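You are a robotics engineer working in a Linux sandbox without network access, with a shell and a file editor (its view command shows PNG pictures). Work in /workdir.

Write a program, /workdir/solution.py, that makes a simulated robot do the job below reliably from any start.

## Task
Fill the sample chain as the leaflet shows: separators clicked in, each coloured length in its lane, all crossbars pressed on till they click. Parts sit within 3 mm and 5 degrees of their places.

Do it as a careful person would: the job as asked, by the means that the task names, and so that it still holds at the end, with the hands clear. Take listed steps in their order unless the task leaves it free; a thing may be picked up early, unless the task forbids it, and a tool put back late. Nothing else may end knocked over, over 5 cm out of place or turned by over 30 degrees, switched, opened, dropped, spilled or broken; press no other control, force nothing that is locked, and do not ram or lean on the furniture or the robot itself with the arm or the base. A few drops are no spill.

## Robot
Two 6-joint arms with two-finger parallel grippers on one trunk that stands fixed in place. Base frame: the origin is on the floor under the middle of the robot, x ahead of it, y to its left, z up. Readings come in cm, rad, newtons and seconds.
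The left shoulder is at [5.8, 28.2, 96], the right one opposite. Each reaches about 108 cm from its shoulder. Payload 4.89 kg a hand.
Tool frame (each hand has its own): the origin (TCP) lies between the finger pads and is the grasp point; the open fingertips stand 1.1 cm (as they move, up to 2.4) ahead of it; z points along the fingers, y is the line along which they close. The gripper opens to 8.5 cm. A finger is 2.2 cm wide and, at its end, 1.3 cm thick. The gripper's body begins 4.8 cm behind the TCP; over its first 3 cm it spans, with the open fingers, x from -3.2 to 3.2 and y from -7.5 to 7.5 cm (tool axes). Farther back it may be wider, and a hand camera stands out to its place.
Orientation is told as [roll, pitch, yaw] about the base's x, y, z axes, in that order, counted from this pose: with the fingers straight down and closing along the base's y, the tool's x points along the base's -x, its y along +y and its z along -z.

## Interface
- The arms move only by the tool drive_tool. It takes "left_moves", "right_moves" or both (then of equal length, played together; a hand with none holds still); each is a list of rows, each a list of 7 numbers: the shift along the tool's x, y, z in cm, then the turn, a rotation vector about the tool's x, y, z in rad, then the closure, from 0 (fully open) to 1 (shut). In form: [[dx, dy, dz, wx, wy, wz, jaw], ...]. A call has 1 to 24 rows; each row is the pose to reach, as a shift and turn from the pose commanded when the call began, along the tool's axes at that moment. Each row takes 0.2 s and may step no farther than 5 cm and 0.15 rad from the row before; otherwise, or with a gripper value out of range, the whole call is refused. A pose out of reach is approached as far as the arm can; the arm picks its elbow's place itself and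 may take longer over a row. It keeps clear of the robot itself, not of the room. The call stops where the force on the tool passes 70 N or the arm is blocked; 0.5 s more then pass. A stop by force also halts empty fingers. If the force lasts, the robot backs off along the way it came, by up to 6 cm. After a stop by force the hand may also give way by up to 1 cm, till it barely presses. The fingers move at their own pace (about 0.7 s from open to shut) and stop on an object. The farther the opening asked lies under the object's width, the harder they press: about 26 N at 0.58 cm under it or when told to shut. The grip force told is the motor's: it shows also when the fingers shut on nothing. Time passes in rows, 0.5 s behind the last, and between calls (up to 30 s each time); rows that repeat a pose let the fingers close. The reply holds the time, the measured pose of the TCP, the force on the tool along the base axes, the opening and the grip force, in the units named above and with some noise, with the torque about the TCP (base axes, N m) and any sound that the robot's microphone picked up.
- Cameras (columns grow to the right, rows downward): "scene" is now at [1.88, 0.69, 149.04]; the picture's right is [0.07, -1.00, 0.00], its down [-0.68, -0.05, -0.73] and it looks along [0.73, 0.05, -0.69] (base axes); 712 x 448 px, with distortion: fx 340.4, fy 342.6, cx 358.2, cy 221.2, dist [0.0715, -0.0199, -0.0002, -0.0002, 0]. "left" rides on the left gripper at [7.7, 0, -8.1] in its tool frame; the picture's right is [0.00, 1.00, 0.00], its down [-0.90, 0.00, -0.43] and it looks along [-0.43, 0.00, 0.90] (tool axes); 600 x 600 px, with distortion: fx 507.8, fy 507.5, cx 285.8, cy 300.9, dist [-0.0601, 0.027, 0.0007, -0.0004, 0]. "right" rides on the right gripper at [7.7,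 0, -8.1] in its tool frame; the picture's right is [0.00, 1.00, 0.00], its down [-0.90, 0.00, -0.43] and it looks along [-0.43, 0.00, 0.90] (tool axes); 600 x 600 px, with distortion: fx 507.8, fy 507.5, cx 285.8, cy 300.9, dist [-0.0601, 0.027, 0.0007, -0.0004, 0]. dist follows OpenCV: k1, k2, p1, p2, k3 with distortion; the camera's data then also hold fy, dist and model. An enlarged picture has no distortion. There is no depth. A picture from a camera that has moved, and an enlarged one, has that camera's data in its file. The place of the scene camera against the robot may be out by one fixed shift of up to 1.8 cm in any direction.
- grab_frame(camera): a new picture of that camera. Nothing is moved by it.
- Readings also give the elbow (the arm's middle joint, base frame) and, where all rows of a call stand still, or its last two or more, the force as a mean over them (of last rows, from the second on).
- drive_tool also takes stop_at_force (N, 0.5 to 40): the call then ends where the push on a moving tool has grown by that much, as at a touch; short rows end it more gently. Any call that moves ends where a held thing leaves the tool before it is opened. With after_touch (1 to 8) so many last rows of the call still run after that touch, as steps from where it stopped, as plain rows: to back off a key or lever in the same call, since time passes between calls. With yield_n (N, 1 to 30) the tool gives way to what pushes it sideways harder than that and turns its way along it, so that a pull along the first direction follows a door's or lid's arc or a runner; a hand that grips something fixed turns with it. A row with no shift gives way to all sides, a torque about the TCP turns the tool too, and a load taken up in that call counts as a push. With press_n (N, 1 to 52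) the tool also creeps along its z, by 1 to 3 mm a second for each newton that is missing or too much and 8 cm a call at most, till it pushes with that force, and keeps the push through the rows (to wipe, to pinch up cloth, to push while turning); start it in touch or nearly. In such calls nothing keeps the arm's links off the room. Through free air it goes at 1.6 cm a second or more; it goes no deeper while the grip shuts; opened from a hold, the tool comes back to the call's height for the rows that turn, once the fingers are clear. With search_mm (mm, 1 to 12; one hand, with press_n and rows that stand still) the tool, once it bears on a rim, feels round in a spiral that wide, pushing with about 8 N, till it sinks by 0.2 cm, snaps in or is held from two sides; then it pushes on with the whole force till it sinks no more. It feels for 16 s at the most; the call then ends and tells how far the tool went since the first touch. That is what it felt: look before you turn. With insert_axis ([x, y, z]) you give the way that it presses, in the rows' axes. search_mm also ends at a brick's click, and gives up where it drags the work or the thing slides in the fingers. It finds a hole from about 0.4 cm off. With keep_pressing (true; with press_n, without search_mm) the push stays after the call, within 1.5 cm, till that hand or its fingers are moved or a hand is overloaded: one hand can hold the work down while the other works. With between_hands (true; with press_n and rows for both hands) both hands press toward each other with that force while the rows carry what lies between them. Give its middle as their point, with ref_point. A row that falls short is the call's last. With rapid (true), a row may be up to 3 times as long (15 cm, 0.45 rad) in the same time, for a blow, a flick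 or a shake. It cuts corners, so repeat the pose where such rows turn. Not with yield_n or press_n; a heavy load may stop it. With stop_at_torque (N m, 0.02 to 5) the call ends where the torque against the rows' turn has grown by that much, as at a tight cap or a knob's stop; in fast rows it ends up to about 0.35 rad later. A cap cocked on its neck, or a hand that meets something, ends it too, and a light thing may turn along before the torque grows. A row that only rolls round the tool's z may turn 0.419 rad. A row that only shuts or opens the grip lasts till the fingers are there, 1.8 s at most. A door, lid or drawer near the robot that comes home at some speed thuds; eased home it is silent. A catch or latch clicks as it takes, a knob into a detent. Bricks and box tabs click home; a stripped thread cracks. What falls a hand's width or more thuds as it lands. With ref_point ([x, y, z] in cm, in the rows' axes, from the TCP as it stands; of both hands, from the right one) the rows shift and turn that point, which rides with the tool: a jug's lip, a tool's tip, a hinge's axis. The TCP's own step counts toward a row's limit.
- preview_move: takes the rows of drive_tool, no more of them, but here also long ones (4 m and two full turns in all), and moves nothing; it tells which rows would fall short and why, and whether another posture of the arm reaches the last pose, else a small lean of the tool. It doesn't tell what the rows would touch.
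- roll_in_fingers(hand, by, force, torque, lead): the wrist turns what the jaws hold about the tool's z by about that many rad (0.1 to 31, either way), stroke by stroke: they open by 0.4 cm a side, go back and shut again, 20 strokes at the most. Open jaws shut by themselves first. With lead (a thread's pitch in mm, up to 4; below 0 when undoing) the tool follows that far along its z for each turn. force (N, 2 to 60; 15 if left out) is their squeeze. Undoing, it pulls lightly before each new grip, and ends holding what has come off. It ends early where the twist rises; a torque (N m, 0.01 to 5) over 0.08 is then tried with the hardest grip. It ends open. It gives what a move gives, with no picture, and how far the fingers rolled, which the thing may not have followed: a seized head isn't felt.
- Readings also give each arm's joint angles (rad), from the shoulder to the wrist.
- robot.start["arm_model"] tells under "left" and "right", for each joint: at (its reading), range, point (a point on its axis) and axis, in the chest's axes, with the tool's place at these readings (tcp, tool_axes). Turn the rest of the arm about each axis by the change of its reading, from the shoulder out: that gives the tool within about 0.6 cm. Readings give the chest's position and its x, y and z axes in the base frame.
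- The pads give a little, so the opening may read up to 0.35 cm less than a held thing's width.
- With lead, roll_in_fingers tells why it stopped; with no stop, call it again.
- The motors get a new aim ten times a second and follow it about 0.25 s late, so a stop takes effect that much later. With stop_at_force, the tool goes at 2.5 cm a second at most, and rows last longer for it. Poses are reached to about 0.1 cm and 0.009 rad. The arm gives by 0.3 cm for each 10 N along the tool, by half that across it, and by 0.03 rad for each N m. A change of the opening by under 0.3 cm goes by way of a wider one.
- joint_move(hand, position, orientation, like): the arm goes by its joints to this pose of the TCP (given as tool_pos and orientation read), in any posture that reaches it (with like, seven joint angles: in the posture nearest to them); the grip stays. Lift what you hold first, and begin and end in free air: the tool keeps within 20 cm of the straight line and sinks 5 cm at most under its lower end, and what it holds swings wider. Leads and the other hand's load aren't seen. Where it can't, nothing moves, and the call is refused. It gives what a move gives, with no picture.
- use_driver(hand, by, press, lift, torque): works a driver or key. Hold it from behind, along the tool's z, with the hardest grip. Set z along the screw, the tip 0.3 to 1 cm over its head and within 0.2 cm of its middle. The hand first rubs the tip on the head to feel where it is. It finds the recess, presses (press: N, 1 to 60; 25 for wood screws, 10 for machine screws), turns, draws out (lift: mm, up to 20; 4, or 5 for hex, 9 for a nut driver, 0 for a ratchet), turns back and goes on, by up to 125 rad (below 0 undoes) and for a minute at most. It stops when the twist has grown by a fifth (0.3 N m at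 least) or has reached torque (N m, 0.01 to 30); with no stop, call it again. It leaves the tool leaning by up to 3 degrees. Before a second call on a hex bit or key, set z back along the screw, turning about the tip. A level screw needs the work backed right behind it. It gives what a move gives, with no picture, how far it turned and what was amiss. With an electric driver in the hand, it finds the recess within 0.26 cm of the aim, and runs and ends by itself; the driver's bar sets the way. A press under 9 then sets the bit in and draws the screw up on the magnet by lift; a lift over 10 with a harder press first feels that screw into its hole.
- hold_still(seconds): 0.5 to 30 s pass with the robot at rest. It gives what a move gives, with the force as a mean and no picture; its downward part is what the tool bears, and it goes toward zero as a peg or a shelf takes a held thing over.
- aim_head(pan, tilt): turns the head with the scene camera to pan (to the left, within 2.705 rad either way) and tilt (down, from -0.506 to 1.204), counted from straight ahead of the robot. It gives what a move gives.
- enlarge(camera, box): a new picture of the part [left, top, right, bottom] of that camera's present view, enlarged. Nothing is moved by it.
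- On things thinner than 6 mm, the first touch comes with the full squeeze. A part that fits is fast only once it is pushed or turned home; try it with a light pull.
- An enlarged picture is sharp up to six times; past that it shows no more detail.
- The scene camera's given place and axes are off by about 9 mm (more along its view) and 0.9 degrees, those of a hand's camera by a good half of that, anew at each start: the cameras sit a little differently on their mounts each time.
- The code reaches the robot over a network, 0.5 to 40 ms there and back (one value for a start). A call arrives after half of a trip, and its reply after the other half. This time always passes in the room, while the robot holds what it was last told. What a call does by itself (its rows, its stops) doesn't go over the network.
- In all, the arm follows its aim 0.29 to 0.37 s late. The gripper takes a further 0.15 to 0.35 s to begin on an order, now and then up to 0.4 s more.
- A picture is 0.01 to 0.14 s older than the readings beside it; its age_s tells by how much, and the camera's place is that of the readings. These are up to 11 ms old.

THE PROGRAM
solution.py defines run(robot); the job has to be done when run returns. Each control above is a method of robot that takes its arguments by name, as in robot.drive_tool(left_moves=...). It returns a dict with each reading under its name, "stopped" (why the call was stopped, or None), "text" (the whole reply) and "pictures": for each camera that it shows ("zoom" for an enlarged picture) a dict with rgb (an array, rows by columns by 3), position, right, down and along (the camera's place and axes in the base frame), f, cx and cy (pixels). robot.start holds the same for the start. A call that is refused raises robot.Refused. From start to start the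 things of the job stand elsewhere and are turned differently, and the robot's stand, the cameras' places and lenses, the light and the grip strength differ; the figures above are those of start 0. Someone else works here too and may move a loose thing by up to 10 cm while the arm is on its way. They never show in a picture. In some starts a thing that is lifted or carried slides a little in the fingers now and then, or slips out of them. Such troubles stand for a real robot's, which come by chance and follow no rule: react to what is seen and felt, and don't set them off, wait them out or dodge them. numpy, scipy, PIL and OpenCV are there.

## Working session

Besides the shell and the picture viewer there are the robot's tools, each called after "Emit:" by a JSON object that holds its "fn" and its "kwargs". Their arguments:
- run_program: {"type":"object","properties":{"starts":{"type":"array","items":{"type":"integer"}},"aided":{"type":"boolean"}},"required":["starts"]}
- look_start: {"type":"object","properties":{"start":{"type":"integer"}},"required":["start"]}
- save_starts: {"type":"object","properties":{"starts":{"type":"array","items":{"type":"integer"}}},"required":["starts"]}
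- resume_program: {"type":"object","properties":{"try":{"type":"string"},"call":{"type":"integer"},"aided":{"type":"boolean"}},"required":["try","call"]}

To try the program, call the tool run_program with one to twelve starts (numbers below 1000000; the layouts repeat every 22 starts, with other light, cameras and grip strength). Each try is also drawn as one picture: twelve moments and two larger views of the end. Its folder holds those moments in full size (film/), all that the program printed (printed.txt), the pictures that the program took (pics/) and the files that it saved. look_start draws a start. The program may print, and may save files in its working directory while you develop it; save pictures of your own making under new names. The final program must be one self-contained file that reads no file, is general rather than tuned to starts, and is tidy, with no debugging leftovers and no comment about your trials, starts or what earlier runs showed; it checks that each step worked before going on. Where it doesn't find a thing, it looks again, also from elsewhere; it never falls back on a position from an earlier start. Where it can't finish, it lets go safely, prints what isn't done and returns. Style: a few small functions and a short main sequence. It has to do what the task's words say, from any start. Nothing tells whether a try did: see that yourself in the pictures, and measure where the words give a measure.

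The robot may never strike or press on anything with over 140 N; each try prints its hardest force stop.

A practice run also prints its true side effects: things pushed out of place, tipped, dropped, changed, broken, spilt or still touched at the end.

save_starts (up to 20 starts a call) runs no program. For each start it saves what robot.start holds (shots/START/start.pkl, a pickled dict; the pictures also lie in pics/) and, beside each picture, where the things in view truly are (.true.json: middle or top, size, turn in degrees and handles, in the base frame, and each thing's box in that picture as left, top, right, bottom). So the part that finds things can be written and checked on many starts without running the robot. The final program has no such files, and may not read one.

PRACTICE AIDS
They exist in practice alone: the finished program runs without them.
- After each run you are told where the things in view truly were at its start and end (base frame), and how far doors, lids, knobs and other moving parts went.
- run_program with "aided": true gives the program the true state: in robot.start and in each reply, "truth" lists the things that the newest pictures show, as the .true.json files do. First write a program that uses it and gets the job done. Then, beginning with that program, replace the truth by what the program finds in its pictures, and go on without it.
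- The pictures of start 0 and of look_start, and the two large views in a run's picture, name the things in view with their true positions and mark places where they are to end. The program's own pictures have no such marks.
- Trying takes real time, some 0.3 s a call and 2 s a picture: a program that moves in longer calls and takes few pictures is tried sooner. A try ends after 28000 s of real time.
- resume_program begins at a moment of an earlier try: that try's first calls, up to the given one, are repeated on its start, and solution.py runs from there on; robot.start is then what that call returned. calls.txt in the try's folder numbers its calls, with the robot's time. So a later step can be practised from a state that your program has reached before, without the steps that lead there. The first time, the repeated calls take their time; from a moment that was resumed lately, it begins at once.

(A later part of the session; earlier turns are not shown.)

Emit:
{"fn": "run_program", "kwargs": {"starts": [20,21,44,46,47,48,49,50,51,53,54]}}

```text
start 20: the program ran to its end; ended at 932 s after 461 calls; force stops 0; side effects: none; picture: runs/022_start20/film.png
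truly, at the start (base frame, cm): orange servo cable sample middle [90.9, -8.0, 76.2], turned -94.0 degrees; blue air hose sample middle [98.1, -8.5, 76.0], turned -94.0 degrees; grey control cable sample middle [94.5, -8.3, 76.1], turned -94.0 degrees; green encoder cable sample middle [87.4, -7.8, 76.0], turned -94.0 degrees; separator middle [68.9, 19.4, 76.3], turned -109.0 degrees; separator middle [67.1, 14.1, 76.3], turned -109.0 degrees; separator middle [73.1, 18.0, 76.3], turned -109.0 degrees; separator middle [71.3, 12.7, 76.3], turned -109.0 degrees; separator middle [77.4, 16.5, 76.3], turned -109.0 degrees; separator middle [75.6, 11.2, 76.3], turned -109.0 degrees; crossbar middle [67.1, -43.2, 75.4], turned 32.0 degrees; crossbar middle [75.2, -48.7, 75.7], turned 2.0 degrees; crossbar middle [64.0, -20.6, 74.6], turned 0.0 degrees; crossbar middle [89.8, -34.1, 74.6], turned -168.0 degrees; crossbar middle [86.5, -52.3, 75.6], turned -158.0 degrees; separator stand middle [72.2, 15.3, 74.6], turned -109.0 degrees
truly, at the end (base frame, cm): orange servo cable sample middle [69.5, -15.0, 76.4], turned -90.0 degrees; blue air hose sample middle [72.2, -15.0, 76.2], turned -90.0 degrees; grey control cable sample middle [74.8, -15.0, 76.3], turned -90.0 degrees; green encoder cable sample middle [77.3, -15.0, 76.2], turned -90.0 degrees; separator middle [70.9, -9.4, 76.7], turned -90.0 degrees; separator middle [73.5, -20.6, 76.7], turned -90.0 degrees; separator middle [73.5, -9.4, 76.7], turned -90.0 degrees; separator middle [76.1, -20.6, 76.7], turned -90.0 degrees; separator middle [76.1, -9.4, 76.7], turned -90.0 degrees; separator middle [70.9, -20.6, 76.7], turned -90.0 degrees; crossbar middle [73.5, -20.6, 78.4], turned 90.0 degrees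; crossbar middle [73.5, -9.4, 78.4], turned 90.0 degrees; crossbar middle [73.5, -26.2, 78.4], turned -90.0 degrees; crossbar middle [73.5, -15.0, 78.4], turned -90.0 degrees; crossbar middle [73.5, -3.8, 78.4], turned -90.0 degrees
seated 15 calls 461 retries []

start 21: the program ran to its end; ended at 1431 s after 674 calls; force stops 0; side effects: none; picture: runs/022_start21/film.png
truly, at the start (base frame, cm): orange servo cable sample middle [91.6, -5.4, 76.2], turned -95.0 degrees; blue air hose sample middle [98.8, -6.1, 76.0], turned -95.0 degrees; grey control cable sample middle [95.2, -5.7, 76.1], turned -95.0 degrees; green encoder cable sample middle [88.0, -5.1, 76.0], turned -95.0 degrees; separator middle [78.2, 29.2, 76.3], turned -78.0 degrees; separator middle [79.4, 23.8, 76.3], turned -78.0 degrees; separator middle [82.6, 30.2, 76.3], turned -78.0 degrees; separator middle [83.8, 24.7, 76.3], turned -78.0 degrees; separator middle [87.0, 31.1, 76.3], turned -78.0 degrees; separator middle [88.2, 25.7, 76.3], turned -78.0 degrees; crossbar middle [66.2, -46.1, 74.6], turned 27.0 degrees; crossbar middle [102.8, -38.7, 74.6], turned 85.0 degrees; crossbar middle [75.3, -36.6, 75.7], turned 158.0 degrees; crossbar middle [83.1, -37.0, 75.7], turned -5.0 degrees; crossbar middle [74.2, -27.6, 74.6], turned 76.0 degrees; crossbar stand middle [78.7, -36.7, 74.9], turned -95.0 degrees
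truly, at the end (base frame, cm): orange servo cable sample middle [69.7, -5.0, 76.4], turned -90.0 degrees; blue air hose sample middle [72.3, -5.0, 76.2], turned -90.0 degrees; grey control cable sample middle [74.7, -5.0, 76.3], turned -90.0 degrees; green encoder cable sample middle [77.4, -5.1, 76.2], turned -90.0 degrees; separator middle [70.9, 0.6, 76.7], turned -90.0 degrees; separator middle [73.5, 0.6, 76.7], turned -90.0 degrees; separator middle [73.5, -10.6, 76.7], turned -90.0 degrees; separator middle [76.1, 0.6, 76.7], turned -88.0 degrees; separator middle [76.1, -10.6, 76.7], turned -89.0 degrees; separator middle [70.9, -10.6, 76.7], turned -90.0 degrees; crossbar middle [73.5, 0.6, 78.4], turned 90.0 degrees; crossbar middle [73.5, 6.2, 78.4], turned 90.0 degrees; crossbar middle [73.5, -10.6, 78.4], turned 90.0 degrees; crossbar middle [73.5, -5.0, 78.4], turned 90.0 degrees; crossbar middle [73.5, -16.2, 78.4], turned 90.0 degrees
seated 15 calls 674 retries ['the separator slipped out.', 'the green length slipped out.']

start 44: the program ran to its end; ended at 948 s after 475 calls; force stops 0; side effects: none; picture: runs/022_start44/film.png
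truly, at the start (base frame, cm): orange servo cable sample middle [93.2, 15.4, 76.2], turned -79.0 degrees; blue air hose sample middle [102.2, 5.1, 76.0], turned -81.0 degrees; grey control cable sample middle [98.7, 4.5, 76.1], turned -81.0 degrees; green encoder cable sample middle [91.6, 3.4, 76.0], turned -81.0 degrees; separator middle [75.3, 37.9, 76.3], turned -120.0 degrees; separator middle [72.5, 33.1, 76.3], turned -120.0 degrees; separator middle [79.2, 35.7, 76.3], turned -120.0 degrees; separator middle [76.4, 30.8, 76.3], turned -120.0 degrees; separator middle [83.1, 33.4, 76.3], turned -120.0 degrees; separator middle [80.3, 28.6, 76.3], turned -120.0 degrees; crossbar middle [72.5, -27.4, 75.4], turned 19.0 degrees; crossbar middle [102.4, -27.1, 74.6], turned -120.0 degrees; crossbar middle [80.7, -27.0, 75.7], turned 33.0 degrees; crossbar middle [78.2, -8.1, 75.6], turned -2.0 degrees; crossbar middle [88.7, -25.7, 75.7], turned 27.0 degrees; separator stand middle [77.8, 33.2, 74.6], turned -120.0 degrees
truly, at the end (base frame, cm): orange servo cable sample middle [74.6, 5.0, 76.4], turned -91.0 degrees; blue air hose sample middle [77.3, 5.0, 76.2], turned -90.0 degrees; grey control cable sample middle [79.8, 5.0, 76.3], turned -90.0 degrees; green encoder cable sample middle [82.4, 4.9, 76.2], turned -90.0 degrees; separator middle [75.9, 10.6, 76.7], turned -90.0 degrees; separator middle [81.1, 10.6, 76.7], turned -90.0 degrees; separator middle [78.5, 10.6, 76.7], turned -90.0 degrees; separator middle [78.5, -0.6, 76.7], turned -90.0 degrees; separator middle [75.9, -0.6, 76.7], turned -91.0 degrees; separator middle [81.1, -0.6, 76.7], turned -90.0 degrees; crossbar middle [78.5, 5.0, 78.4], turned 90.0 degrees; crossbar middle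 [78.5, -6.2, 78.4], turned -90.0 degrees; crossbar middle [78.5, 16.2, 78.4], turned 90.0 degrees; crossbar middle [78.5, -0.6, 78.4], turned -90.0 degrees; crossbar middle [78.5, 10.6, 78.4], turned 90.0 degrees
seated 15 calls 475 retries []

start 46: the program ran to its end; ended at 2620 s after 1170 calls; force stops 0; side effects: none; picture: runs/022_start46/film.png
truly, at the start (base frame, cm): orange servo cable sample middle [72.2, 0.0, 76.4], turned 93.0 degrees; blue air hose sample middle [96.1, 11.2, 76.0], turned -91.0 degrees; grey control cable sample middle [92.5, 11.2, 76.1], turned -91.0 degrees; green encoder cable sample middle [85.3, 11.3, 76.0], turned -91.0 degrees; separator middle [70.5, 35.0, 76.3], turned -86.0 degrees; separator middle [70.9, 29.4, 76.3], turned -86.0 degrees; separator middle [75.0, 35.3, 76.3], turned -86.0 degrees; separator middle [75.4, 29.7, 76.3], turned -86.0 degrees; separator middle [79.5, 35.6, 76.3], turned -86.0 degrees; separator middle [79.9, 30.0, 76.3], turned -86.0 degrees; crossbar middle [64.1, -15.3, 74.9], turned 176.0 degrees; crossbar middle [76.0, -29.3, 75.7], turned 170.0 degrees; crossbar middle [88.5, -37.5, 74.6], turned 135.0 degrees; crossbar middle [102.2, -23.9, 74.6], turned 110.0 degrees; crossbar middle [88.5, -22.8, 75.5], turned -19.0 degrees; crossbar stand middle [80.3, -27.2, 74.9], turned -94.0 degrees
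truly, at the end (base frame, cm): orange servo cable sample middle [69.6, 5.1, 76.4], turned 90.0 degrees; blue air hose sample middle [72.2, 5.0, 76.2], turned -90.0 degrees; grey control cable sample middle [74.9, 5.0, 76.3], turned -90.0 degrees; green encoder cable sample middle [77.3, 5.1, 76.2], turned -90.0 degrees; separator middle [70.9, 10.6, 76.7], turned -90.0 degrees; separator middle [76.1, -0.6, 76.7], turned -90.0 degrees; separator middle [73.5, 10.6, 76.7], turned -91.0 degrees; separator middle [73.5, -0.6, 76.7], turned -90.0 degrees; separator middle [76.1, 10.6, 76.7], turned -90.0 degrees; separator middle [70.9, -0.6, 76.7], turned -90.0 degrees; crossbar middle [73.5, 10.6, 78.4], turned -90.0 degrees; crossbar middle [73.5, 5.0, 78.4], turned 90.0 degrees; crossbar middle [102.2, -23.9, 74.6], turned 110.0 degrees; crossbar middle [73.5, -0.6, 78.4], turned -90.0 degrees; separator stand middle [75.2, 32.6, 74.6], turned -86.0 degrees; crossbar stand middle [80.3, -27.2, 74.9], turned -94.0 degrees
run
    try: globals().get('experiment',_run)(r)
         ~~~~~~~~~~~~~~~~~~~~~~~~~~~~~~~~^^^
  File "solution.py", line 1464, in run
    fill(bench)
    ~~~~^^^^^^^
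  File "solution.py", line 1446, in fill
    advance(bench)
    ~~~~~~~^^^^^^^
  File "solution.py", line 1505, in w
    pre=before(*a,**k) if before else None
        ~~~~~~^^^^^^^^
  File "solution.py", line 1543, in _adv
    if _S['fails']>_S.get('maxfail',6): raise RuntimeError('too many failures (dev)')
                                        ^^^^^^^^^^^^^^^^^^^^^^^^^^^^^^^^^^^^^^^^^^^^^
RuntimeError: too many failures (dev)

seated 14 calls 1170 retries ['no crossbar could be found or reached.', 'no crossbar could be found or reached.', 'no crossbar could be found or reached.', 'no crossbar could be found or reached.', 'no crossbar could be found or reached.', 'no crossbar could be found or reached.']

start 47: the program ran to its end; ended at 1044 s after 511 calls; force stops 0; side effects: none; picture: runs/022_start47/film.png
truly, at the start (base frame, cm): orange servo cable sample middle [96.5, 15.6, 76.2], turned -99.0 degrees; blue air hose sample middle [103.6, 14.6, 76.0], turned -99.0 degrees; grey control cable sample middle [100.1, 15.1, 76.1], turned -99.0 degrees; green encoder cable sample middle [92.9, 16.2, 76.0], turned -99.0 degrees; separator middle [71.5, 40.6, 76.3], turned -99.0 degrees; separator middle [70.6, 35.1, 76.3], turned -99.0 degrees; separator middle [76.0, 39.9, 76.3], turned -99.0 degrees; separator middle [75.0, 34.3, 76.3], turned -99.0 degrees; separator middle [80.4, 39.1, 76.3], turned -99.0 degrees; separator middle [79.5, 33.6, 76.3], turned -99.0 degrees; crossbar middle [74.2, -14.6, 74.8], turned -101.0 degrees; crossbar middle [69.9, -37.2, 74.6], turned -153.0 degrees; crossbar middle [81.0, -35.8, 75.2], turned 155.0 degrees; crossbar middle [88.6, -21.0, 75.4], turned 155.0 degrees; crossbar middle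 [105.8, -10.5, 74.6], turned 3.0 degrees; separator stand middle [75.5, 37.1, 74.6], turned -99.0 degrees
truly, at the end (base frame, cm): orange servo cable sample middle [74.6, 5.0, 76.4], turned -90.0 degrees; blue air hose sample middle [77.2, 5.0, 76.2], turned -89.0 degrees; grey control cable sample middle [79.9, 5.0, 76.3], turned -90.0 degrees; green encoder cable sample middle [82.5, 5.0, 76.2], turned -89.0 degrees; separator middle [75.9, 10.6, 76.7], turned -90.0 degrees; separator middle [75.9, -0.6, 76.7], turned -90.0 degrees; separator middle [78.5, 10.6, 76.7], turned -90.0 degrees; separator middle [78.5, -0.6, 76.7], turned -90.0 degrees; separator middle [81.1, 10.6, 76.7], turned -90.0 degrees; separator middle [81.1, -0.6, 76.7], turned -90.0 degrees; crossbar middle [78.5, 5.0, 78.4], turned -90.0 degrees; crossbar middle [78.5, 16.2, 78.4], turned 90.0 degrees; crossbar middle [78.5, -0.6, 78.4], turned 90.0 degrees; crossbar middle [78.5, 10.6, 78.4], turned 90.0 degrees; crossbar middle [78.5, -6.2, 78.4], turned 90.0 degrees
seated 15 calls 511 retries []

start 48: the program ran to its end; ended at 1532 s after 686 calls; force stops 0; side effects: none; picture: runs/022_start48/film.png
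truly, at the start (base frame, cm): orange servo cable sample middle [88.2, 7.5, 76.2], turned -89.0 degrees; blue air hose sample middle [95.4, 7.6, 76.0], turned -89.0 degrees; grey control cable sample middle [100.8, -0.4, 74.7], turned -91.0 degrees; green encoder cable sample middle [84.6, 7.4, 76.0], turned -89.0 degrees; separator middle [67.3, 41.3, 76.3], turned -87.0 degrees; separator middle [67.7, 35.7, 76.3], turned -87.0 degrees; separator middle [71.8, 41.5, 76.3], turned -87.0 degrees; separator middle [72.1, 35.9, 76.3], turned -87.0 degrees; separator middle [76.3, 41.8, 76.3], turned -87.0 degrees; separator middle [76.6, 36.2, 76.3], turned -87.0 degrees; crossbar middle [67.6, -13.6, 75.2], turned 107.0 degrees; crossbar middle [81.9, -37.2, 74.6], turned 149.0 degrees; crossbar middle [64.4, -25.8, 74.6], turned -25.0 degrees; crossbar middle [88.1, -18.2, 74.6], turned -110.0 degrees; crossbar middle [97.4, -34.4, 74.6], turned 150.0 degrees; crossbar stand middle [80.0, -25.0, 74.9], turned -90.0 degrees
truly, at the end (base frame, cm): orange servo cable sample middle [69.5, 5.0, 76.4], turned -90.0 degrees; blue air hose sample middle [72.3, 5.1, 76.2], turned -90.0 degrees; grey control cable sample middle [74.7, 5.1, 76.3], turned -89.0 degrees; green encoder cable sample middle [77.5, 5.0, 76.2], turned -90.0 degrees; separator middle [70.9, 10.6, 76.7], turned -90.0 degrees; separator middle [70.9, -0.6, 76.7], turned -90.0 degrees; separator middle [73.5, 10.6, 76.7], turned -90.0 degrees; separator middle [73.5, -0.6, 76.7], turned -90.0 degrees; separator middle [76.1, 10.6, 76.7], turned -91.0 degrees; separator middle [76.1, -0.6, 76.7], turned -90.0 degrees; crossbar middle [73.5, -0.6, 78.4], turned 90.0 degrees; crossbar middle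 [73.5, 5.0, 78.4], turned 90.0 degrees; crossbar middle [73.5, 10.6, 78.4], turned 90.0 degrees; crossbar middle [73.5, 16.2, 78.4], turned -90.0 degrees; crossbar middle [73.5, -6.2, 78.4], turned 90.0 degrees
seated 15 calls 686 retries ['the grey length slipped out.']

start 49: the program ran to its end; ended at 1263 s after 598 calls; force stops 0; side effects: none; picture: runs/022_start49/film.png
truly, at the start (base frame, cm): orange servo cable sample middle [91.5, -2.4, 76.2], turned -93.0 degrees; blue air hose sample middle [98.7, -5.3, 76.0], turned -93.0 degrees; grey control cable sample middle [95.1, -5.2, 76.1], turned -93.0 degrees; green encoder cable sample middle [87.9, -4.8, 76.0], turned -93.0 degrees; separator middle [75.6, 25.6, 76.3], turned -105.0 degrees; separator middle [74.2, 20.2, 76.3], turned -105.0 degrees; separator middle [80.0, 24.5, 76.3], turned -105.0 degrees; separator middle [78.6, 19.1, 76.3], turned -105.0 degrees; separator middle [84.3, 23.4, 76.3], turned -105.0 degrees; separator middle [82.9, 18.0, 76.3], turned -105.0 degrees; crossbar middle [73.1, -43.3, 75.5], turned 144.0 degrees; crossbar middle [71.0, -13.4, 75.6], turned -13.0 degrees; crossbar middle [93.7, -33.0, 74.6], turned 34.0 degrees; crossbar middle [84.0, -37.4, 75.7], turned 5.0 degrees; crossbar middle [63.7, -32.7, 74.6], turned 11.0 degrees; separator stand middle [79.3, 21.8, 74.6], turned -105.0 degrees
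truly, at the end (base frame, cm): orange servo cable sample middle [69.5, -5.1, 76.4], turned -90.0 degrees; blue air hose sample middle [72.2, -5.1, 76.2], turned -90.0 degrees; grey control cable sample middle [74.8, -5.0, 76.3], turned -90.0 degrees; green encoder cable sample middle [77.3, -5.1, 76.2], turned -90.0 degrees; separator middle [70.9, 0.6, 76.7], turned -90.0 degrees; separator middle [70.9, -10.6, 76.7], turned -90.0 degrees; separator middle [73.5, 0.6, 76.7], turned -90.0 degrees; separator middle [73.5, -10.6, 76.7], turned -90.0 degrees; separator middle [76.1, 0.6, 76.7], turned -90.0 degrees; separator middle [76.1, -10.6, 76.7], turned -90.0 degrees; crossbar middle [73.5, -16.2, 78.4], turned 90.0 degrees; crossbar middle [73.5, -10.6, 78.4], turned -90.0 degrees; crossbar middle [73.5, 0.6, 78.4], turned 90.0 degrees; crossbar middle [73.5, 6.2, 78.4], turned 90.0 degrees; crossbar middle [73.5, -5.0, 78.4], turned 90.0 degrees
seated 15 calls 598 retries []

start 50: the program ran to its end; ended at 972 s after 499 calls; force stops 0; side effects: none; picture: runs/022_start50/film.png
truly, at the start (base frame, cm): orange servo cable sample middle [95.4, -12.1, 76.2], turned -86.0 degrees; blue air hose sample middle [102.6, -11.6, 76.0], turned -86.0 degrees; grey control cable sample middle [99.0, -11.8, 76.1], turned -86.0 degrees; green encoder cable sample middle [91.8, -12.3, 76.0], turned -86.0 degrees; separator middle [78.7, 17.9, 76.3], turned -72.0 degrees; separator middle [80.4, 12.6, 76.3], turned -72.0 degrees; separator middle [83.0, 19.3, 76.3], turned -72.0 degrees; separator middle [84.7, 13.9, 76.3], turned -72.0 degrees; separator middle [87.3, 20.6, 76.3], turned -72.0 degrees; separator middle [89.0,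 15.3, 76.3], turned -72.0 degrees; crossbar middle [77.9, -45.8, 75.7], turned 175.0 degrees; crossbar middle [83.4, -38.5, 75.7], turned 179.0 degrees; crossbar middle [79.8, -22.8, 75.6], turned 0.0 degrees; crossbar middle [72.2, -30.4, 75.2], turned 133.0 degrees; crossbar middle [103.7, -43.6, 74.6], turned 19.0 degrees; crossbar stand middle [85.6, -41.8, 74.9], turned -89.0 degrees
truly, at the end (base frame, cm): orange servo cable sample middle [74.5, -10.0, 76.4], turned -90.0 degrees; blue air hose sample middle [77.3, -9.9, 76.2], turned -90.0 degrees; grey control cable sample middle [79.7, -9.9, 76.3], turned -90.0 degrees; green encoder cable sample middle [82.4, -9.9, 76.2], turned -90.0 degrees; separator middle [81.1, -4.4, 76.7], turned -90.0 degrees; separator middle [81.1, -15.6, 76.7], turned -90.0 degrees; separator middle [75.9, -15.6, 76.7], turned -90.0 degrees; separator middle [75.9, -4.4, 76.7], turned -90.0 degrees; separator middle [78.5, -15.6, 76.7], turned -90.0 degrees; separator middle [78.5, -4.4, 76.7], turned -89.0 degrees; crossbar middle [78.5, 1.2, 78.4], turned -90.0 degrees; crossbar middle [78.5, -10.0, 78.4], turned -90.0 degrees; crossbar middle [78.5, -4.4, 78.4], turned -90.0 degrees; crossbar middle [78.5, -15.6, 78.4], turned 90.0 degrees; crossbar middle [78.5, -21.2, 78.4], turned 90.0 degrees
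seated 15 calls 499 retries []

start 51: the program ran to its end; ended at 1475 s after 703 calls; force stops 0; side effects: none; picture: runs/022_start51/film.png
truly, at the start (base frame, cm): orange servo cable sample middle [92.8, 13.6, 76.2], turned -91.0 degrees; blue air hose sample middle [100.0, 13.5, 76.0], turned -91.0 degrees; grey control cable sample middle [96.4, 13.6, 76.1], turned -91.0 degrees; green encoder cable sample middle [89.2, 13.7, 76.0], turned -91.0 degrees; separator middle [69.8, 48.4, 76.3], turned -56.0 degrees; separator middle [73.0, 43.8, 76.3], turned -56.0 degrees; separator middle [73.5, 50.9, 76.3], turned -56.0 degrees; separator middle [76.7, 46.3, 76.3], turned -56.0 degrees; separator middle [77.3, 53.5, 76.3], turned -56.0 degrees; separator middle [80.4, 48.8, 76.3], turned -56.0 degrees; crossbar middle [95.8, -10.7, 74.6], turned -151.0 degrees; crossbar middle [61.5, -6.4, 74.6], turned -5.0 degrees; crossbar middle [81.9, -23.1, 75.7], turned 177.0 degrees; crossbar middle [74.4, -4.5, 75.2], turned -108.0 degrees; crossbar middle [102.3, -20.2, 74.6], turned -92.0 degrees; separator stand middle [75.1, 48.6, 74.6], turned -56.0 degrees
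truly, at the end (base frame, cm): orange servo cable sample middle [69.7, 15.0, 76.4], turned -91.0 degrees; blue air hose sample middle [72.3, 15.0, 76.2], turned -90.0 degrees; grey control cable sample middle [74.9, 14.9, 76.3], turned -90.0 degrees; green encoder cable sample middle [77.4, 14.9, 76.2], turned -90.0 degrees; separator middle [70.9, 9.4, 76.7], turned -90.0 degrees; separator middle [70.9, 20.6, 76.7], turned -91.0 degrees; separator middle [73.5, 9.4, 76.7], turned -90.0 degrees; separator middle [73.0, 20.1, 76.7], turned -91.0 degrees; separator middle [76.1, 9.4, 76.7], turned -90.0 degrees; separator middle [76.1, 20.6, 76.7], turned -90.0 degrees; crossbar middle [73.5, 15.0, 78.4], turned 90.0 degrees; crossbar middle [73.5, 26.2, 78.4], turned 90.0 degrees; crossbar middle [73.5, 3.8, 78.4], turned -90.0 degrees; crossbar middle [73.5, 20.6, 78.4], turned -90.0 degrees; crossbar middle [73.5, 9.4, 78.4], turned -90.0 degrees; separator stand middle [75.1, 48.6, 74.6], turned -56.0 degrees
seated 15 calls 703 retries []

start 53: the program ran to its end; ended at 991 s after 498 calls; force stops 0; side effects: none; picture: runs/022_start53/film.png
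truly, at the start (base frame, cm): orange servo cable sample middle [90.6, 19.8, 76.2], turned -97.0 degrees; blue air hose sample middle [97.7, 19.0, 76.0], turned -97.0 degrees; grey control cable sample middle [94.2, 19.4, 76.1], turned -97.0 degrees; green encoder cable sample middle [87.0, 20.3, 76.0], turned -97.0 degrees; separator middle [69.0, 37.5, 76.3], turned -85.0 degrees; separator middle [69.5, 31.9, 76.3], turned -85.0 degrees; separator middle [73.5, 37.9, 76.3], turned -85.0 degrees; separator middle [74.0, 32.4, 76.3], turned -85.0 degrees; separator middle [78.0, 38.4, 76.3], turned -85.0 degrees; separator middle [78.5, 32.8, 76.3], turned -85.0 degrees; crossbar middle [67.1, -12.4, 74.6], turned -119.0 degrees; crossbar middle [69.9, -25.2, 75.7], turned -13.0 degrees; crossbar middle [76.5, -3.4, 75.6], turned -174.0 degrees; crossbar middle [94.7, -30.3, 74.6], turned -155.0 degrees; crossbar middle [94.7, -10.7, 74.6], turned 74.0 degrees; crossbar stand middle [74.5, -25.4, 74.9], turned -101.0 degrees
truly, at the end (base frame, cm): orange servo cable sample middle [69.6, 10.0, 76.4], turned -90.0 degrees; blue air hose sample middle [72.3, 10.0, 76.2], turned -91.0 degrees; grey control cable sample middle [74.8, 9.8, 76.3], turned -90.0 degrees; green encoder cable sample middle [77.3, 9.9, 76.2], turned -90.0 degrees; separator middle [70.9, 15.6, 76.7], turned -90.0 degrees; separator middle [76.1, 4.4, 76.7], turned -90.0 degrees; separator middle [73.5, 15.6, 76.7], turned -90.0 degrees; separator middle [73.5, 4.4, 76.7], turned -90.0 degrees; separator middle [76.1, 15.6, 76.7], turned -90.0 degrees; separator middle [70.9, 4.4, 76.7], turned -90.0 degrees; crossbar middle [73.5, 15.6, 78.4], turned -90.0 degrees; crossbar middle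 [73.5, 10.0, 78.4], turned -90.0 degrees; crossbar middle [73.5, 4.4, 78.4], turned 90.0 degrees; crossbar middle [73.5, 21.2, 78.4], turned -90.0 degrees; crossbar middle [73.5, -1.2, 78.4], turned 90.0 degrees
seated 15 calls 498 retries []

start 54: the program ran to its end; ended at 1410 s after 637 calls; force stops 0; side effects: none; picture: runs/022_start54/film.png
truly, at the start (base frame, cm): orange servo cable sample middle [73.8, -0.2, 76.4], turned 76.0 degrees; blue air hose sample middle [98.1, 3.2, 76.0], turned -87.0 degrees; grey control cable sample middle [94.5, 3.0, 76.1], turned -87.0 degrees; green encoder cable sample middle [87.3, 2.6, 76.0], turned -87.0 degrees; separator middle [66.8, 27.4, 76.3], turned -70.0 degrees; separator middle [68.7, 22.1, 76.3], turned -70.0 degrees; separator middle [71.0, 28.9, 76.3], turned -70.0 degrees; separator middle [72.9, 23.7, 76.3], turned -70.0 degrees; separator middle [75.2, 30.5, 76.3], turned -70.0 degrees; separator middle [77.1, 25.2, 76.3], turned -70.0 degrees; crossbar middle [64.5, -10.0, 75.2], turned 168.0 degrees; crossbar middle [66.7, -26.5, 74.6], turned -91.0 degrees; crossbar middle [104.0, -34.0, 74.6], turned -108.0 degrees; crossbar middle [84.5, -35.0, 75.7], turned 0.0 degrees; crossbar middle [64.7, -37.1, 74.6], turned -143.0 degrees; separator stand middle [72.0, 26.3, 74.6], turned -70.0 degrees
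truly, at the end (base frame, cm): orange servo cable sample middle [69.5, -5.0, 76.4], turned 90.0 degrees; blue air hose sample middle [72.2, -5.1, 76.2], turned -90.0 degrees; grey control cable sample middle [74.8, -5.0, 76.3], turned -89.0 degrees; green encoder cable sample middle [77.5, -5.0, 76.2], turned -90.0 degrees; separator middle [70.9, -10.6, 76.7], turned -90.0 degrees; separator middle [70.9, 0.6, 76.7], turned -90.0 degrees; separator middle [73.5, -10.6, 76.7], turned -90.0 degrees; separator middle [73.5, 0.6, 76.7], turned -91.0 degrees; separator middle [76.1, -10.6, 76.7], turned -90.0 degrees; separator middle [76.1, 0.6, 76.7], turned -90.0 degrees; crossbar middle [73.5, 6.2, 78.4], turned -90.0 degrees; crossbar middle [73.5, -16.2, 78.4], turned -90.0 degrees; crossbar middle [73.5, -5.0, 78.4], turned -90.0 degrees; crossbar middle [73.5, 0.6, 78.4], turned 90.0 degrees; crossbar middle [73.5, -10.6, 78.4], turned -90.0 degrees
seated 15 calls 637 retries []
```

```bash
cd /workdir && cat tmp/lg.py && grep -n "ADVANCE\|press_n\|grip \|PICK\|DRAG\|Trying" runs/022_start51/log.txt | cut -c1-260 | sed -n 1,80p
```

```text
import sys,re
# lg.py run from to : condensed log
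run=sys.argv[1]; lo=int(sys.argv[2]) if len(sys.argv)>2 else 0; hi=int(sys.argv[3]) if len(sys.argv)>3 else 1e9; n=0; out=[]
for l in open(f'/workdir/runs/{run}/log.txt'):
    m=re.match(r'\s*#(\d+)',l); n=int(m[1]) if m else n
    if not lo<=n<=hi: continue
    l=re.sub(r'\s+',' ',l.strip()).replace('separator','sep').replace('[ ','[').replace(' ]',']')
    if 'ADVANCE' in l or 'candidate' in l or ' find ' in l or 'let_go' in l or 'check_sockets' in l or 'calibrated' in l: continue
    if re.match(r'#\d+ t\d+ ',l):
        if 'press_n' in l: l='#%d press %s'%(n,'SNAP' if 'snap' in l else re.search(r'load (\[.*?\])',l)[1] if 'load [' in l else '')
        elif len(sys.argv)>4 or 'left the' in l: l=re.sub(r"\{.*?\}|stopped in row|the commanded.*|t\d+ ",'',l)[:110]
        else: continue
    if ' measure ' in l:
        l=re.sub(r' moved .*?s T:',' ',l); l=re.sub(r'yaw -?[\d.]+ tilt','t',l).replace('measure ','M')
        if float(re.search(r'sup ([\d.]+)',l)[1])<.3: l='#%d M-'%n
    if ' PICK ' in l: l=re.sub(r'from \(.*?\)|held \[.*?\]','',l).replace('yaw ','').replace(' xz 0.00 yz 0.00','').replace(' xz -0.00 yz 0.00','')
    if ' pick fit ' in l: l='fit '+re.search(r'sup ([\d.]+)',l)[1]+' '+(re.search(r'T:err (\[.*?\])',l) or ['',''])[1]
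    if ' grip' in l: l=re.sub(r'held.*','',l)
    if re.match(r'#\d+ (PICK|DRAG|M)|Trying|Stopped|Not in|The ',l) and l[-2:]!='M-': out.append('\n')
    out.append(l+' ')
print(''.join(out))
66:#142 t332 real 455 cpu 73 rss 230 ADVANCE separator [ 2.6 -5.6  4.3] seated 0
67: #142 PICK left crossbar cost 0.79 open 3.4 toolz [-0.1   0.03 -0.99] held [0.  0.  2.5] -> (3.00 -22.00 0.00 | yaw 180 xz 0.00 yz 0.00 zz -1.00) bite 0.50 from (0.94 -19.49 1.17 | yaw 162 xz 0.11 yz -0.00 zz -0.99) tooly [ 0.31  0.95 -0.  ]
69:   #151 grip w 1.98 f 40 tool [  1.38 -19.71   3.63] held [0.1  0.08 2.48]
72:#157 t359 real 474 cpu 74 rss 230 ADVANCE separator [ 2.6 -5.6  4.3] seated 0
73: #157 PICK left separator cost 0.00 open 3.6 toolz [-0.  0. -1.] held [-0.   0.   0.8] -> (2.60 -5.60 4.30 | yaw 0 xz 0.00 yz 0.00 zz 1.00) bite 1.60 from (3.71 38.43 3.90 | yaw 34 xz -0.00 yz 0.00 zz 1.00) tooly [-0.56  0.83  0.  ]
75:   #165 grip w 2.00 f 40 tool [ 3.67 38.33  4.8 ] held [-0.12  0.08  0.9 ]
76:   #172 t386 l {'press_n': 14, 'search_mm': 4} at [ 2.47 -5.56  5.18] load [ 2.59 -5.57  4.28] F [ 1.5 -0.7  0.3] w 2.0 snap stopped in row 4 (left hand): it sank and bears again, or is held from two sides; the commanded pose is now th
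77:#174 t389 real 497 cpu 76 rss 230 ADVANCE separator [ 0.  -5.6  4.3] seated 1
78: #174 PICK left separator cost 0.00 open 3.6 toolz [-0.  0. -1.] held [-0.   0.   0.8] -> (0.00 -5.60 4.30 | yaw 0 xz 0.00 yz 0.00 zz 1.00) bite 1.60 from (-0.01 35.90 3.90 | yaw 34 xz -0.00 yz 0.00 zz 1.00) tooly [-0.56  0.83  0.  ]
80:   #182 grip w 2.01 f 40 tool [ 0.08 35.86  4.78] held [0.02 0.07 0.88]
81:   #189 t414 l {'press_n': 14, 'search_mm': 4} at [ 0.04 -5.61  5.17] load [ 0.01 -5.59  4.29] F [-0.5  0.4  1.4] w 2.01 snap stopped in row 4 (left hand): it sank and bears again, or is held from two sides; the commanded pose is now th
82:#191 t417 real 519 cpu 77 rss 230 ADVANCE separator [-2.6 -5.6  4.3] seated 2
83: #191 PICK left separator cost 0.00 open 3.6 toolz [-0.  0. -1.] held [-0.   0.   0.8] -> (-2.60 -5.60 4.30 | yaw 0 xz 0.00 yz 0.00 zz 1.00) bite 1.60 from (-3.73 33.36 3.90 | yaw 34 xz -0.00 yz 0.00 zz 1.00) tooly [-0.56  0.83  0.  ]
85:   #199 grip w 2.02 f 40 tool [-3.76 33.46  4.77] held [ 0.02 -0.12  0.87]
86:   #206 t442 l {'press_n': 14, 'search_mm': 4} at [-2.59 -5.57  5.17] load [-2.61 -5.58  4.3 ] F [-0.1 -0.7  1.7] w 2.02 snap stopped in row 4 (left hand): it sank and bears again, or is held from two sides; the commanded pose is now th
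87:#208 t445 real 539 cpu 78 rss 230 ADVANCE separator [2.6 5.6 4.3] seated 3
88: #208 PICK left separator cost 0.01 open 3.6 toolz [-0.  0. -1.] held [-0.   0.   0.8] -> (2.60 5.60 4.30 | yaw 0 xz 0.00 yz 0.00 zz 1.00) bite 1.60 from (6.86 33.79 3.90 | yaw 34 xz -0.00 yz 0.00 zz 1.00) tooly [-0.56  0.83  0.  ]
90:   #216 grip w 2.00 f 40 tool [ 6.9  33.85  4.57] held [ 0.05 -0.04  0.67]
91:   #223 t470 l {'press_n': 14, 'search_mm': 4} at [2.61 5.67 4.95] load [2.56 5.66 4.28] F [-0.5  0.2  1.7] w 2.0 snap stopped in row 4 (left hand): it sank and bears again, or is held from two sides; the commanded pose is now th
92:#225 t473 real 560 cpu 80 rss 230 ADVANCE separator [0.  5.6 4.3] seated 4
93: #225 PICK left separator cost 0.01 open 3.6 toolz [-0.  0. -1.] held [-0.   0.   0.8] -> (0.00 5.60 4.30 | yaw 0 xz 0.00 yz 0.00 zz 1.00) bite 1.60 from (3.14 31.26 3.90 | yaw 34 xz -0.00 yz 0.00 zz 1.00) tooly [-0.56  0.83  0.  ]
95:   #233 grip w 2.00 f 40 tool [ 3.25 31.24  4.65] held [0.04 0.1  0.75]
96:   #240 t496 l {'press_n': 14, 'search_mm': 4} at [-0.    5.65  5.02] load [-0.04  5.64  4.27] F [0.8 1.  1.8] w 2.0 snap stopped in row 4 (left hand): it sank and bears again, or is held from two sides; the commanded pose is now th
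97:#242 t500 real 584 cpu 81 rss 230 ADVANCE separator [-2.6  5.6  4.3] seated 5
98: #242 PICK left separator cost 0.01 open 3.6 toolz [-0.  0. -1.] held [-0.   0.   0.8] -> (-2.60 5.60 4.30 | yaw 0 xz 0.00 yz 0.00 zz 1.00) bite 1.60 from (-0.58 28.73 3.90 | yaw 34 xz -0.00 yz 0.00 zz 1.00) tooly [-0.56  0.83  0.  ]
100:   #250 grip w 1.99 f 40 tool [-0.54 28.74  4.75] held [0.   0.03 0.85]
101:   #257 t523 l {'press_n': 14, 'search_mm': 4} at [-2.61  5.65  5.16] load [-2.62  5.65  4.31] F [-0.1 -0.4  2.2] w 1.99 snap stopped in row 4 (left hand): it sank and bears again, or is held from two sides; the commanded pose is now th
102:#259 t526 real 605 cpu 82 rss 230 ADVANCE blue length [-1.3  0.   2.2] seated 6
103: #259 PICK left grey length cost 1.46 open 2.3 toolz [ 0.2   0.   -0.98] held [-1.   -0.    1.87] -> (1.30 0.00 3.00 | yaw 90 xz 0.00 yz 0.00 zz 1.00) bite 1.25 from (22.94 -1.34 2.21 | yaw 89 xz 0.01 yz 0.00 zz 1.00) tooly [ 0.98 -0.01  0.2 ]
105:   #267 grip w 1.40 f 40 tool [22.66 -0.37  4.06] held [-0.98 -0.08  1.86]
106:#275 t556 real 630 cpu 88 rss 230 ADVANCE blue length [-1.3  0.   2.2] seated 6
108:#282 t570 real 647 cpu 92 rss 230 ADVANCE blue length [-1.3  0.   2.2] seated 6
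109: #282 DRAG right grey length at (0.90 -8.44 5.45 | yaw -150 xz 0.00 yz 0.00 zz -1.00) by [0.45 0.07 0.  ]
111:#290 t595 real 659 cpu 93 rss 230 ADVANCE blue length [-1.3  0.   2.2] seated 6
113:#299 t618 real 691 cpu 98 rss 230 ADVANCE blue length [-1.3  0.   2.2] seated 6
114:#299 t618 real 691 cpu 98 rss 230 ADVANCE blue length [-1.3  0.   2.2] seated 7
115: #299 PICK left blue length cost 1.93 open 2.6 toolz [ 0.39 -0.   -0.92] held [-1.   -0.    1.87] -> (-1.30 0.00 3.80 | yaw 90 xz 0.00 yz 0.00 zz 1.00) bite 1.15 from (26.52 -1.38 2.09 | yaw 89 xz 0.00 yz 0.00 zz 1.00) tooly [ 0.92 -0.01  0.39]
117:   #308 grip w 1.22 f 40 tool [25.78 -0.31  3.6 ] held [-1.06  0.07  1.67]
118:#316 t654 real 721 cpu 104 rss 230 ADVANCE blue length [-1.3  0.   2.2] seated 7
120:#323 t668 real 753 cpu 109 rss 230 ADVANCE blue length [-1.3  0.   2.2] seated 7
121:#323 t668 real 753 cpu 109 rss 230 ADVANCE orange length [-3.9  0.   2.4] seated 8
122: #323 PICK left green length cost 2.73 open 2.1 toolz [ 0.  0. -1.] held [-1.   -0.    1.87] -> (3.90 0.00 5.90 | yaw 90 xz 0.00 yz 0.00 zz 1.00) bite 1.15 from (15.68 -1.27 2.02 | yaw 89 xz 0.00 yz 0.00 zz 1.00) tooly [ 1.   -0.01  0.  ]
124:   #332 grip w 1.16 f 40 tool [15.82 -0.28  3.9 ] held [-1.   -0.15  1.88]
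125:#340 t703 real 784 cpu 114 rss 230 ADVANCE orange length [-3.9  0.   2.4] seated 8
127:#347 t717 real 813 cpu 118 rss 230 ADVANCE orange length [-3.9  0.   2.4] seated 8
128: #347 DRAG left green length at (3.36 8.32 5.18 | yaw 180 xz 0.00 yz 0.00 zz -1.00) by [0.31 0.16 0.  ]
130:#353 t733 real 822 cpu 119 rss 230 ADVANCE orange length [-3.9  0.   2.4] seated 8
132:#360 t747 real 838 cpu 122 rss 230 ADVANCE orange length [-3.9  0.   2.4] seated 8
133:#360 t747 real 838 cpu 122 rss 230 ADVANCE orange length [-3.9  0.   2.4] seated 9
134: #360 PICK left orange length cost 2.33 open 3.0 toolz [ 0.2   0.   -0.98] held [0.   0.   1.87] -> (-3.90 0.00 5.80 | yaw 90 xz 0.00 yz 0.00 zz 1.00) bite 1.35 from (19.31 -1.31 2.24 | yaw 89 xz 0.00 yz 0.00 zz 1.00) tooly [ 0.98 -0.01  0.2 ]
136:   #368 grip w 1.59 f 40 tool [18.99 -1.35  4.01] held [ 0.03 -0.08  1.79]
137:#376 t776 real 861 cpu 125 rss 230 ADVANCE orange length [-3.9  0.   2.4] seated 9
139:#383 t790 real 881 cpu 128 rss 230 ADVANCE orange length [-3.9  0.   2.4] seated 9
140:#383 t790 real 881 cpu 128 rss 230 ADVANCE crossbar [ 0.  -5.6  5. ] seated 10
141: #383 PICK right crossbar cost 1.21 open 3.4 toolz [ 0.39 -0.01 -0.92] held [-1.18 -0.    2.39] -> (0.00 -5.60 5.00 | yaw 180 xz 0.00 yz 0.00 zz 1.00) bite 0.90 from (28.77 -35.22 1.27 | yaw 178 xz 0.00 yz -0.00 zz 1.00) tooly [0.03 1.   0.  ]
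143:   #393 grip w 2.02 f 39 tool [ 27.04 -35.25   3.12] held [-0.99  0.04  2.41]
145:   #402 t832 r {'press_n': 20, 'search_mm': 4} at [-1.8  -5.64  6.81] load [ 0.17 -5.66  4.96] F [ 0.4 -0.2  2.4] w 2.02 snap stopped in row 4 (right hand): it sank and bears again, or is held from two sides; the commanded pose is now t
146:#404 t835 real 912 cpu 130 rss 230 ADVANCE crossbar [0.  5.6 5. ] seated 11
147: #404 PICK right crossbar cost 3.85 open 3.4 toolz [-0.02 -0.37 -0.93] held [2.16 0.   4.27] -> (-2.00 0.00 14.00 | yaw 0 xz 1.00 yz 0.00 zz 0.00) bite 0.90 from (8.40 -38.11 1.69 | yaw 87 xz 0.22 yz -0.00 zz -0.97) tooly [-1.    0.05  0.  ]
149:   #412 grip w 2.00 f 40 tool [  8.72 -34.54   5.04] held [2.06 0.14 4.42]
151:   #424 grip w 2.04 f 40 tool [-2.08  1.79 14.53] held [ 0.31 -0.08  1.84]
153:   #437 t900 l {'press_n': 20, 'search_mm': 4} at [-0.41  5.62  6.7 ] load [0.17 5.65 4.93] F [ 0.  -0.2  1.7] w 2.02 None stopped in row 4 (left hand): it sank and bears again, or is held from two sides; the commanded pose is now th
154:   #438 t903 l {'press_n': 28.0} at [-0.38  5.61  6.66] load [0.22 5.65 4.9 ] F [-6.8  2.7 27.9] w 2.02 None 
157:   #449 t933 l {'press_n': 20, 'search_mm': 4} at [0.19 5.66 6.59] load [0.72 5.66 4.81] F [-1.8 -1.9  7. ] w 2.02 None 
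158:   #450 t936 l {'press_n': 28.0} at [0.24 5.65 6.58] load [0.78 5.65 4.8 ] F [-3.4 -1.8 27. ] w 2.02 None 
160:   #461 t965 l {'press_n': 20, 'search_mm': 4} at [-0.61  5.65  6.51] load [-0.04  5.64  4.74] F [ 3.  -2.7  7.5] w 2.02 None 
161:   #462 t968 l {'press_n': 28.0} at [-0.62  5.65  6.49] load [-0.04  5.64  4.72] F [-1.8 -1.  27.4] w 2.02 None 
164:#470 t985 real 1023 cpu 133 rss 230 ADVANCE crossbar [0.  5.6 5. ] seated 11
166:#478 t1006 real 1044 cpu 139 rss 230 ADVANCE crossbar [0.  5.6 5. ] seated 11
168:#485 t1024 real 1061 cpu 144 rss 230 ADVANCE crossbar [0.  5.6 5. ] seated 11
169: #485 PICK left crossbar cost 0.33 open 3.4 toolz [ 0.2  -0.   -0.98] held [-0.93  0.    1.9 ] -> (0.00 5.60 5.00 | yaw 0 xz 0.00 yz 0.00 zz 1.00) bite 0.90 from (2.81 -22.10 1.27 | yaw -0 xz -0.00 yz -0.00 zz 1.00) tooly [ 0.  1. -0.]
171:   #493 grip w 2.00 f 39 tool [  1.52 -22.22   2.85] held [-0.97  0.14  1.8 ]
173:   #502 t1054 l {'press_n': 20, 'search_mm': 4} at [-1.31  5.64  6.54] load [0.13 5.64 4.98] F [-0.5  0.8  1.4] w 2.0 snap stopped in row 4 (left hand): it sank and bears again, or is held from two sides; the commanded pose is now th
174:#504 t1057 real 1087 cpu 146 rss 230 ADVANCE crossbar [0. 0. 5.] seated 12
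175: #504 PICK left crossbar cost 5.10 open 3.4 toolz [ 0.26 -0.5  -0.82] held [-2.16  0.    4.27] -> (-2.00 0.00 14.00 | yaw 0 xz 1.00 yz -0.00 zz -0.00) bite 0.90 from (22.24 -25.74 0.69 | yaw 119 xz -0.00 yz -0.02 zz -1.00) tooly [ 0.87  0.49 -0.02]
177:   #512 grip w 2.00 f 40 tool [ 20.44 -22.1    3.18] held [-2.03 -0.03  4.42]
179:   #526 grip w 1.98 f 40 tool [-2.06 -1.73 14.45] held [-0.34 -0.07  1.75]
181:   #538 t1133 r {'press_n': 20, 'search_mm': 4} at [-0.07  0.01  6.64] load [ 0.15 -0.03  4.9 ] F [2.5 1.  6.4] w 1.98 None 
182:   #539 t1136 r {'press_n': 28.0} at [-0.07  0.02  6.62] load [ 0.16 -0.01  4.88] F [-1.3 -3.  27.6] w 1.98 None 
184:   #550 t1166 r {'press_n': 20, 'search_mm': 4} at [0.15 0.02 6.6 ] load [ 0.4  -0.02  4.85] F [-4.  -5.3  7.4] w 1.98 None 
```

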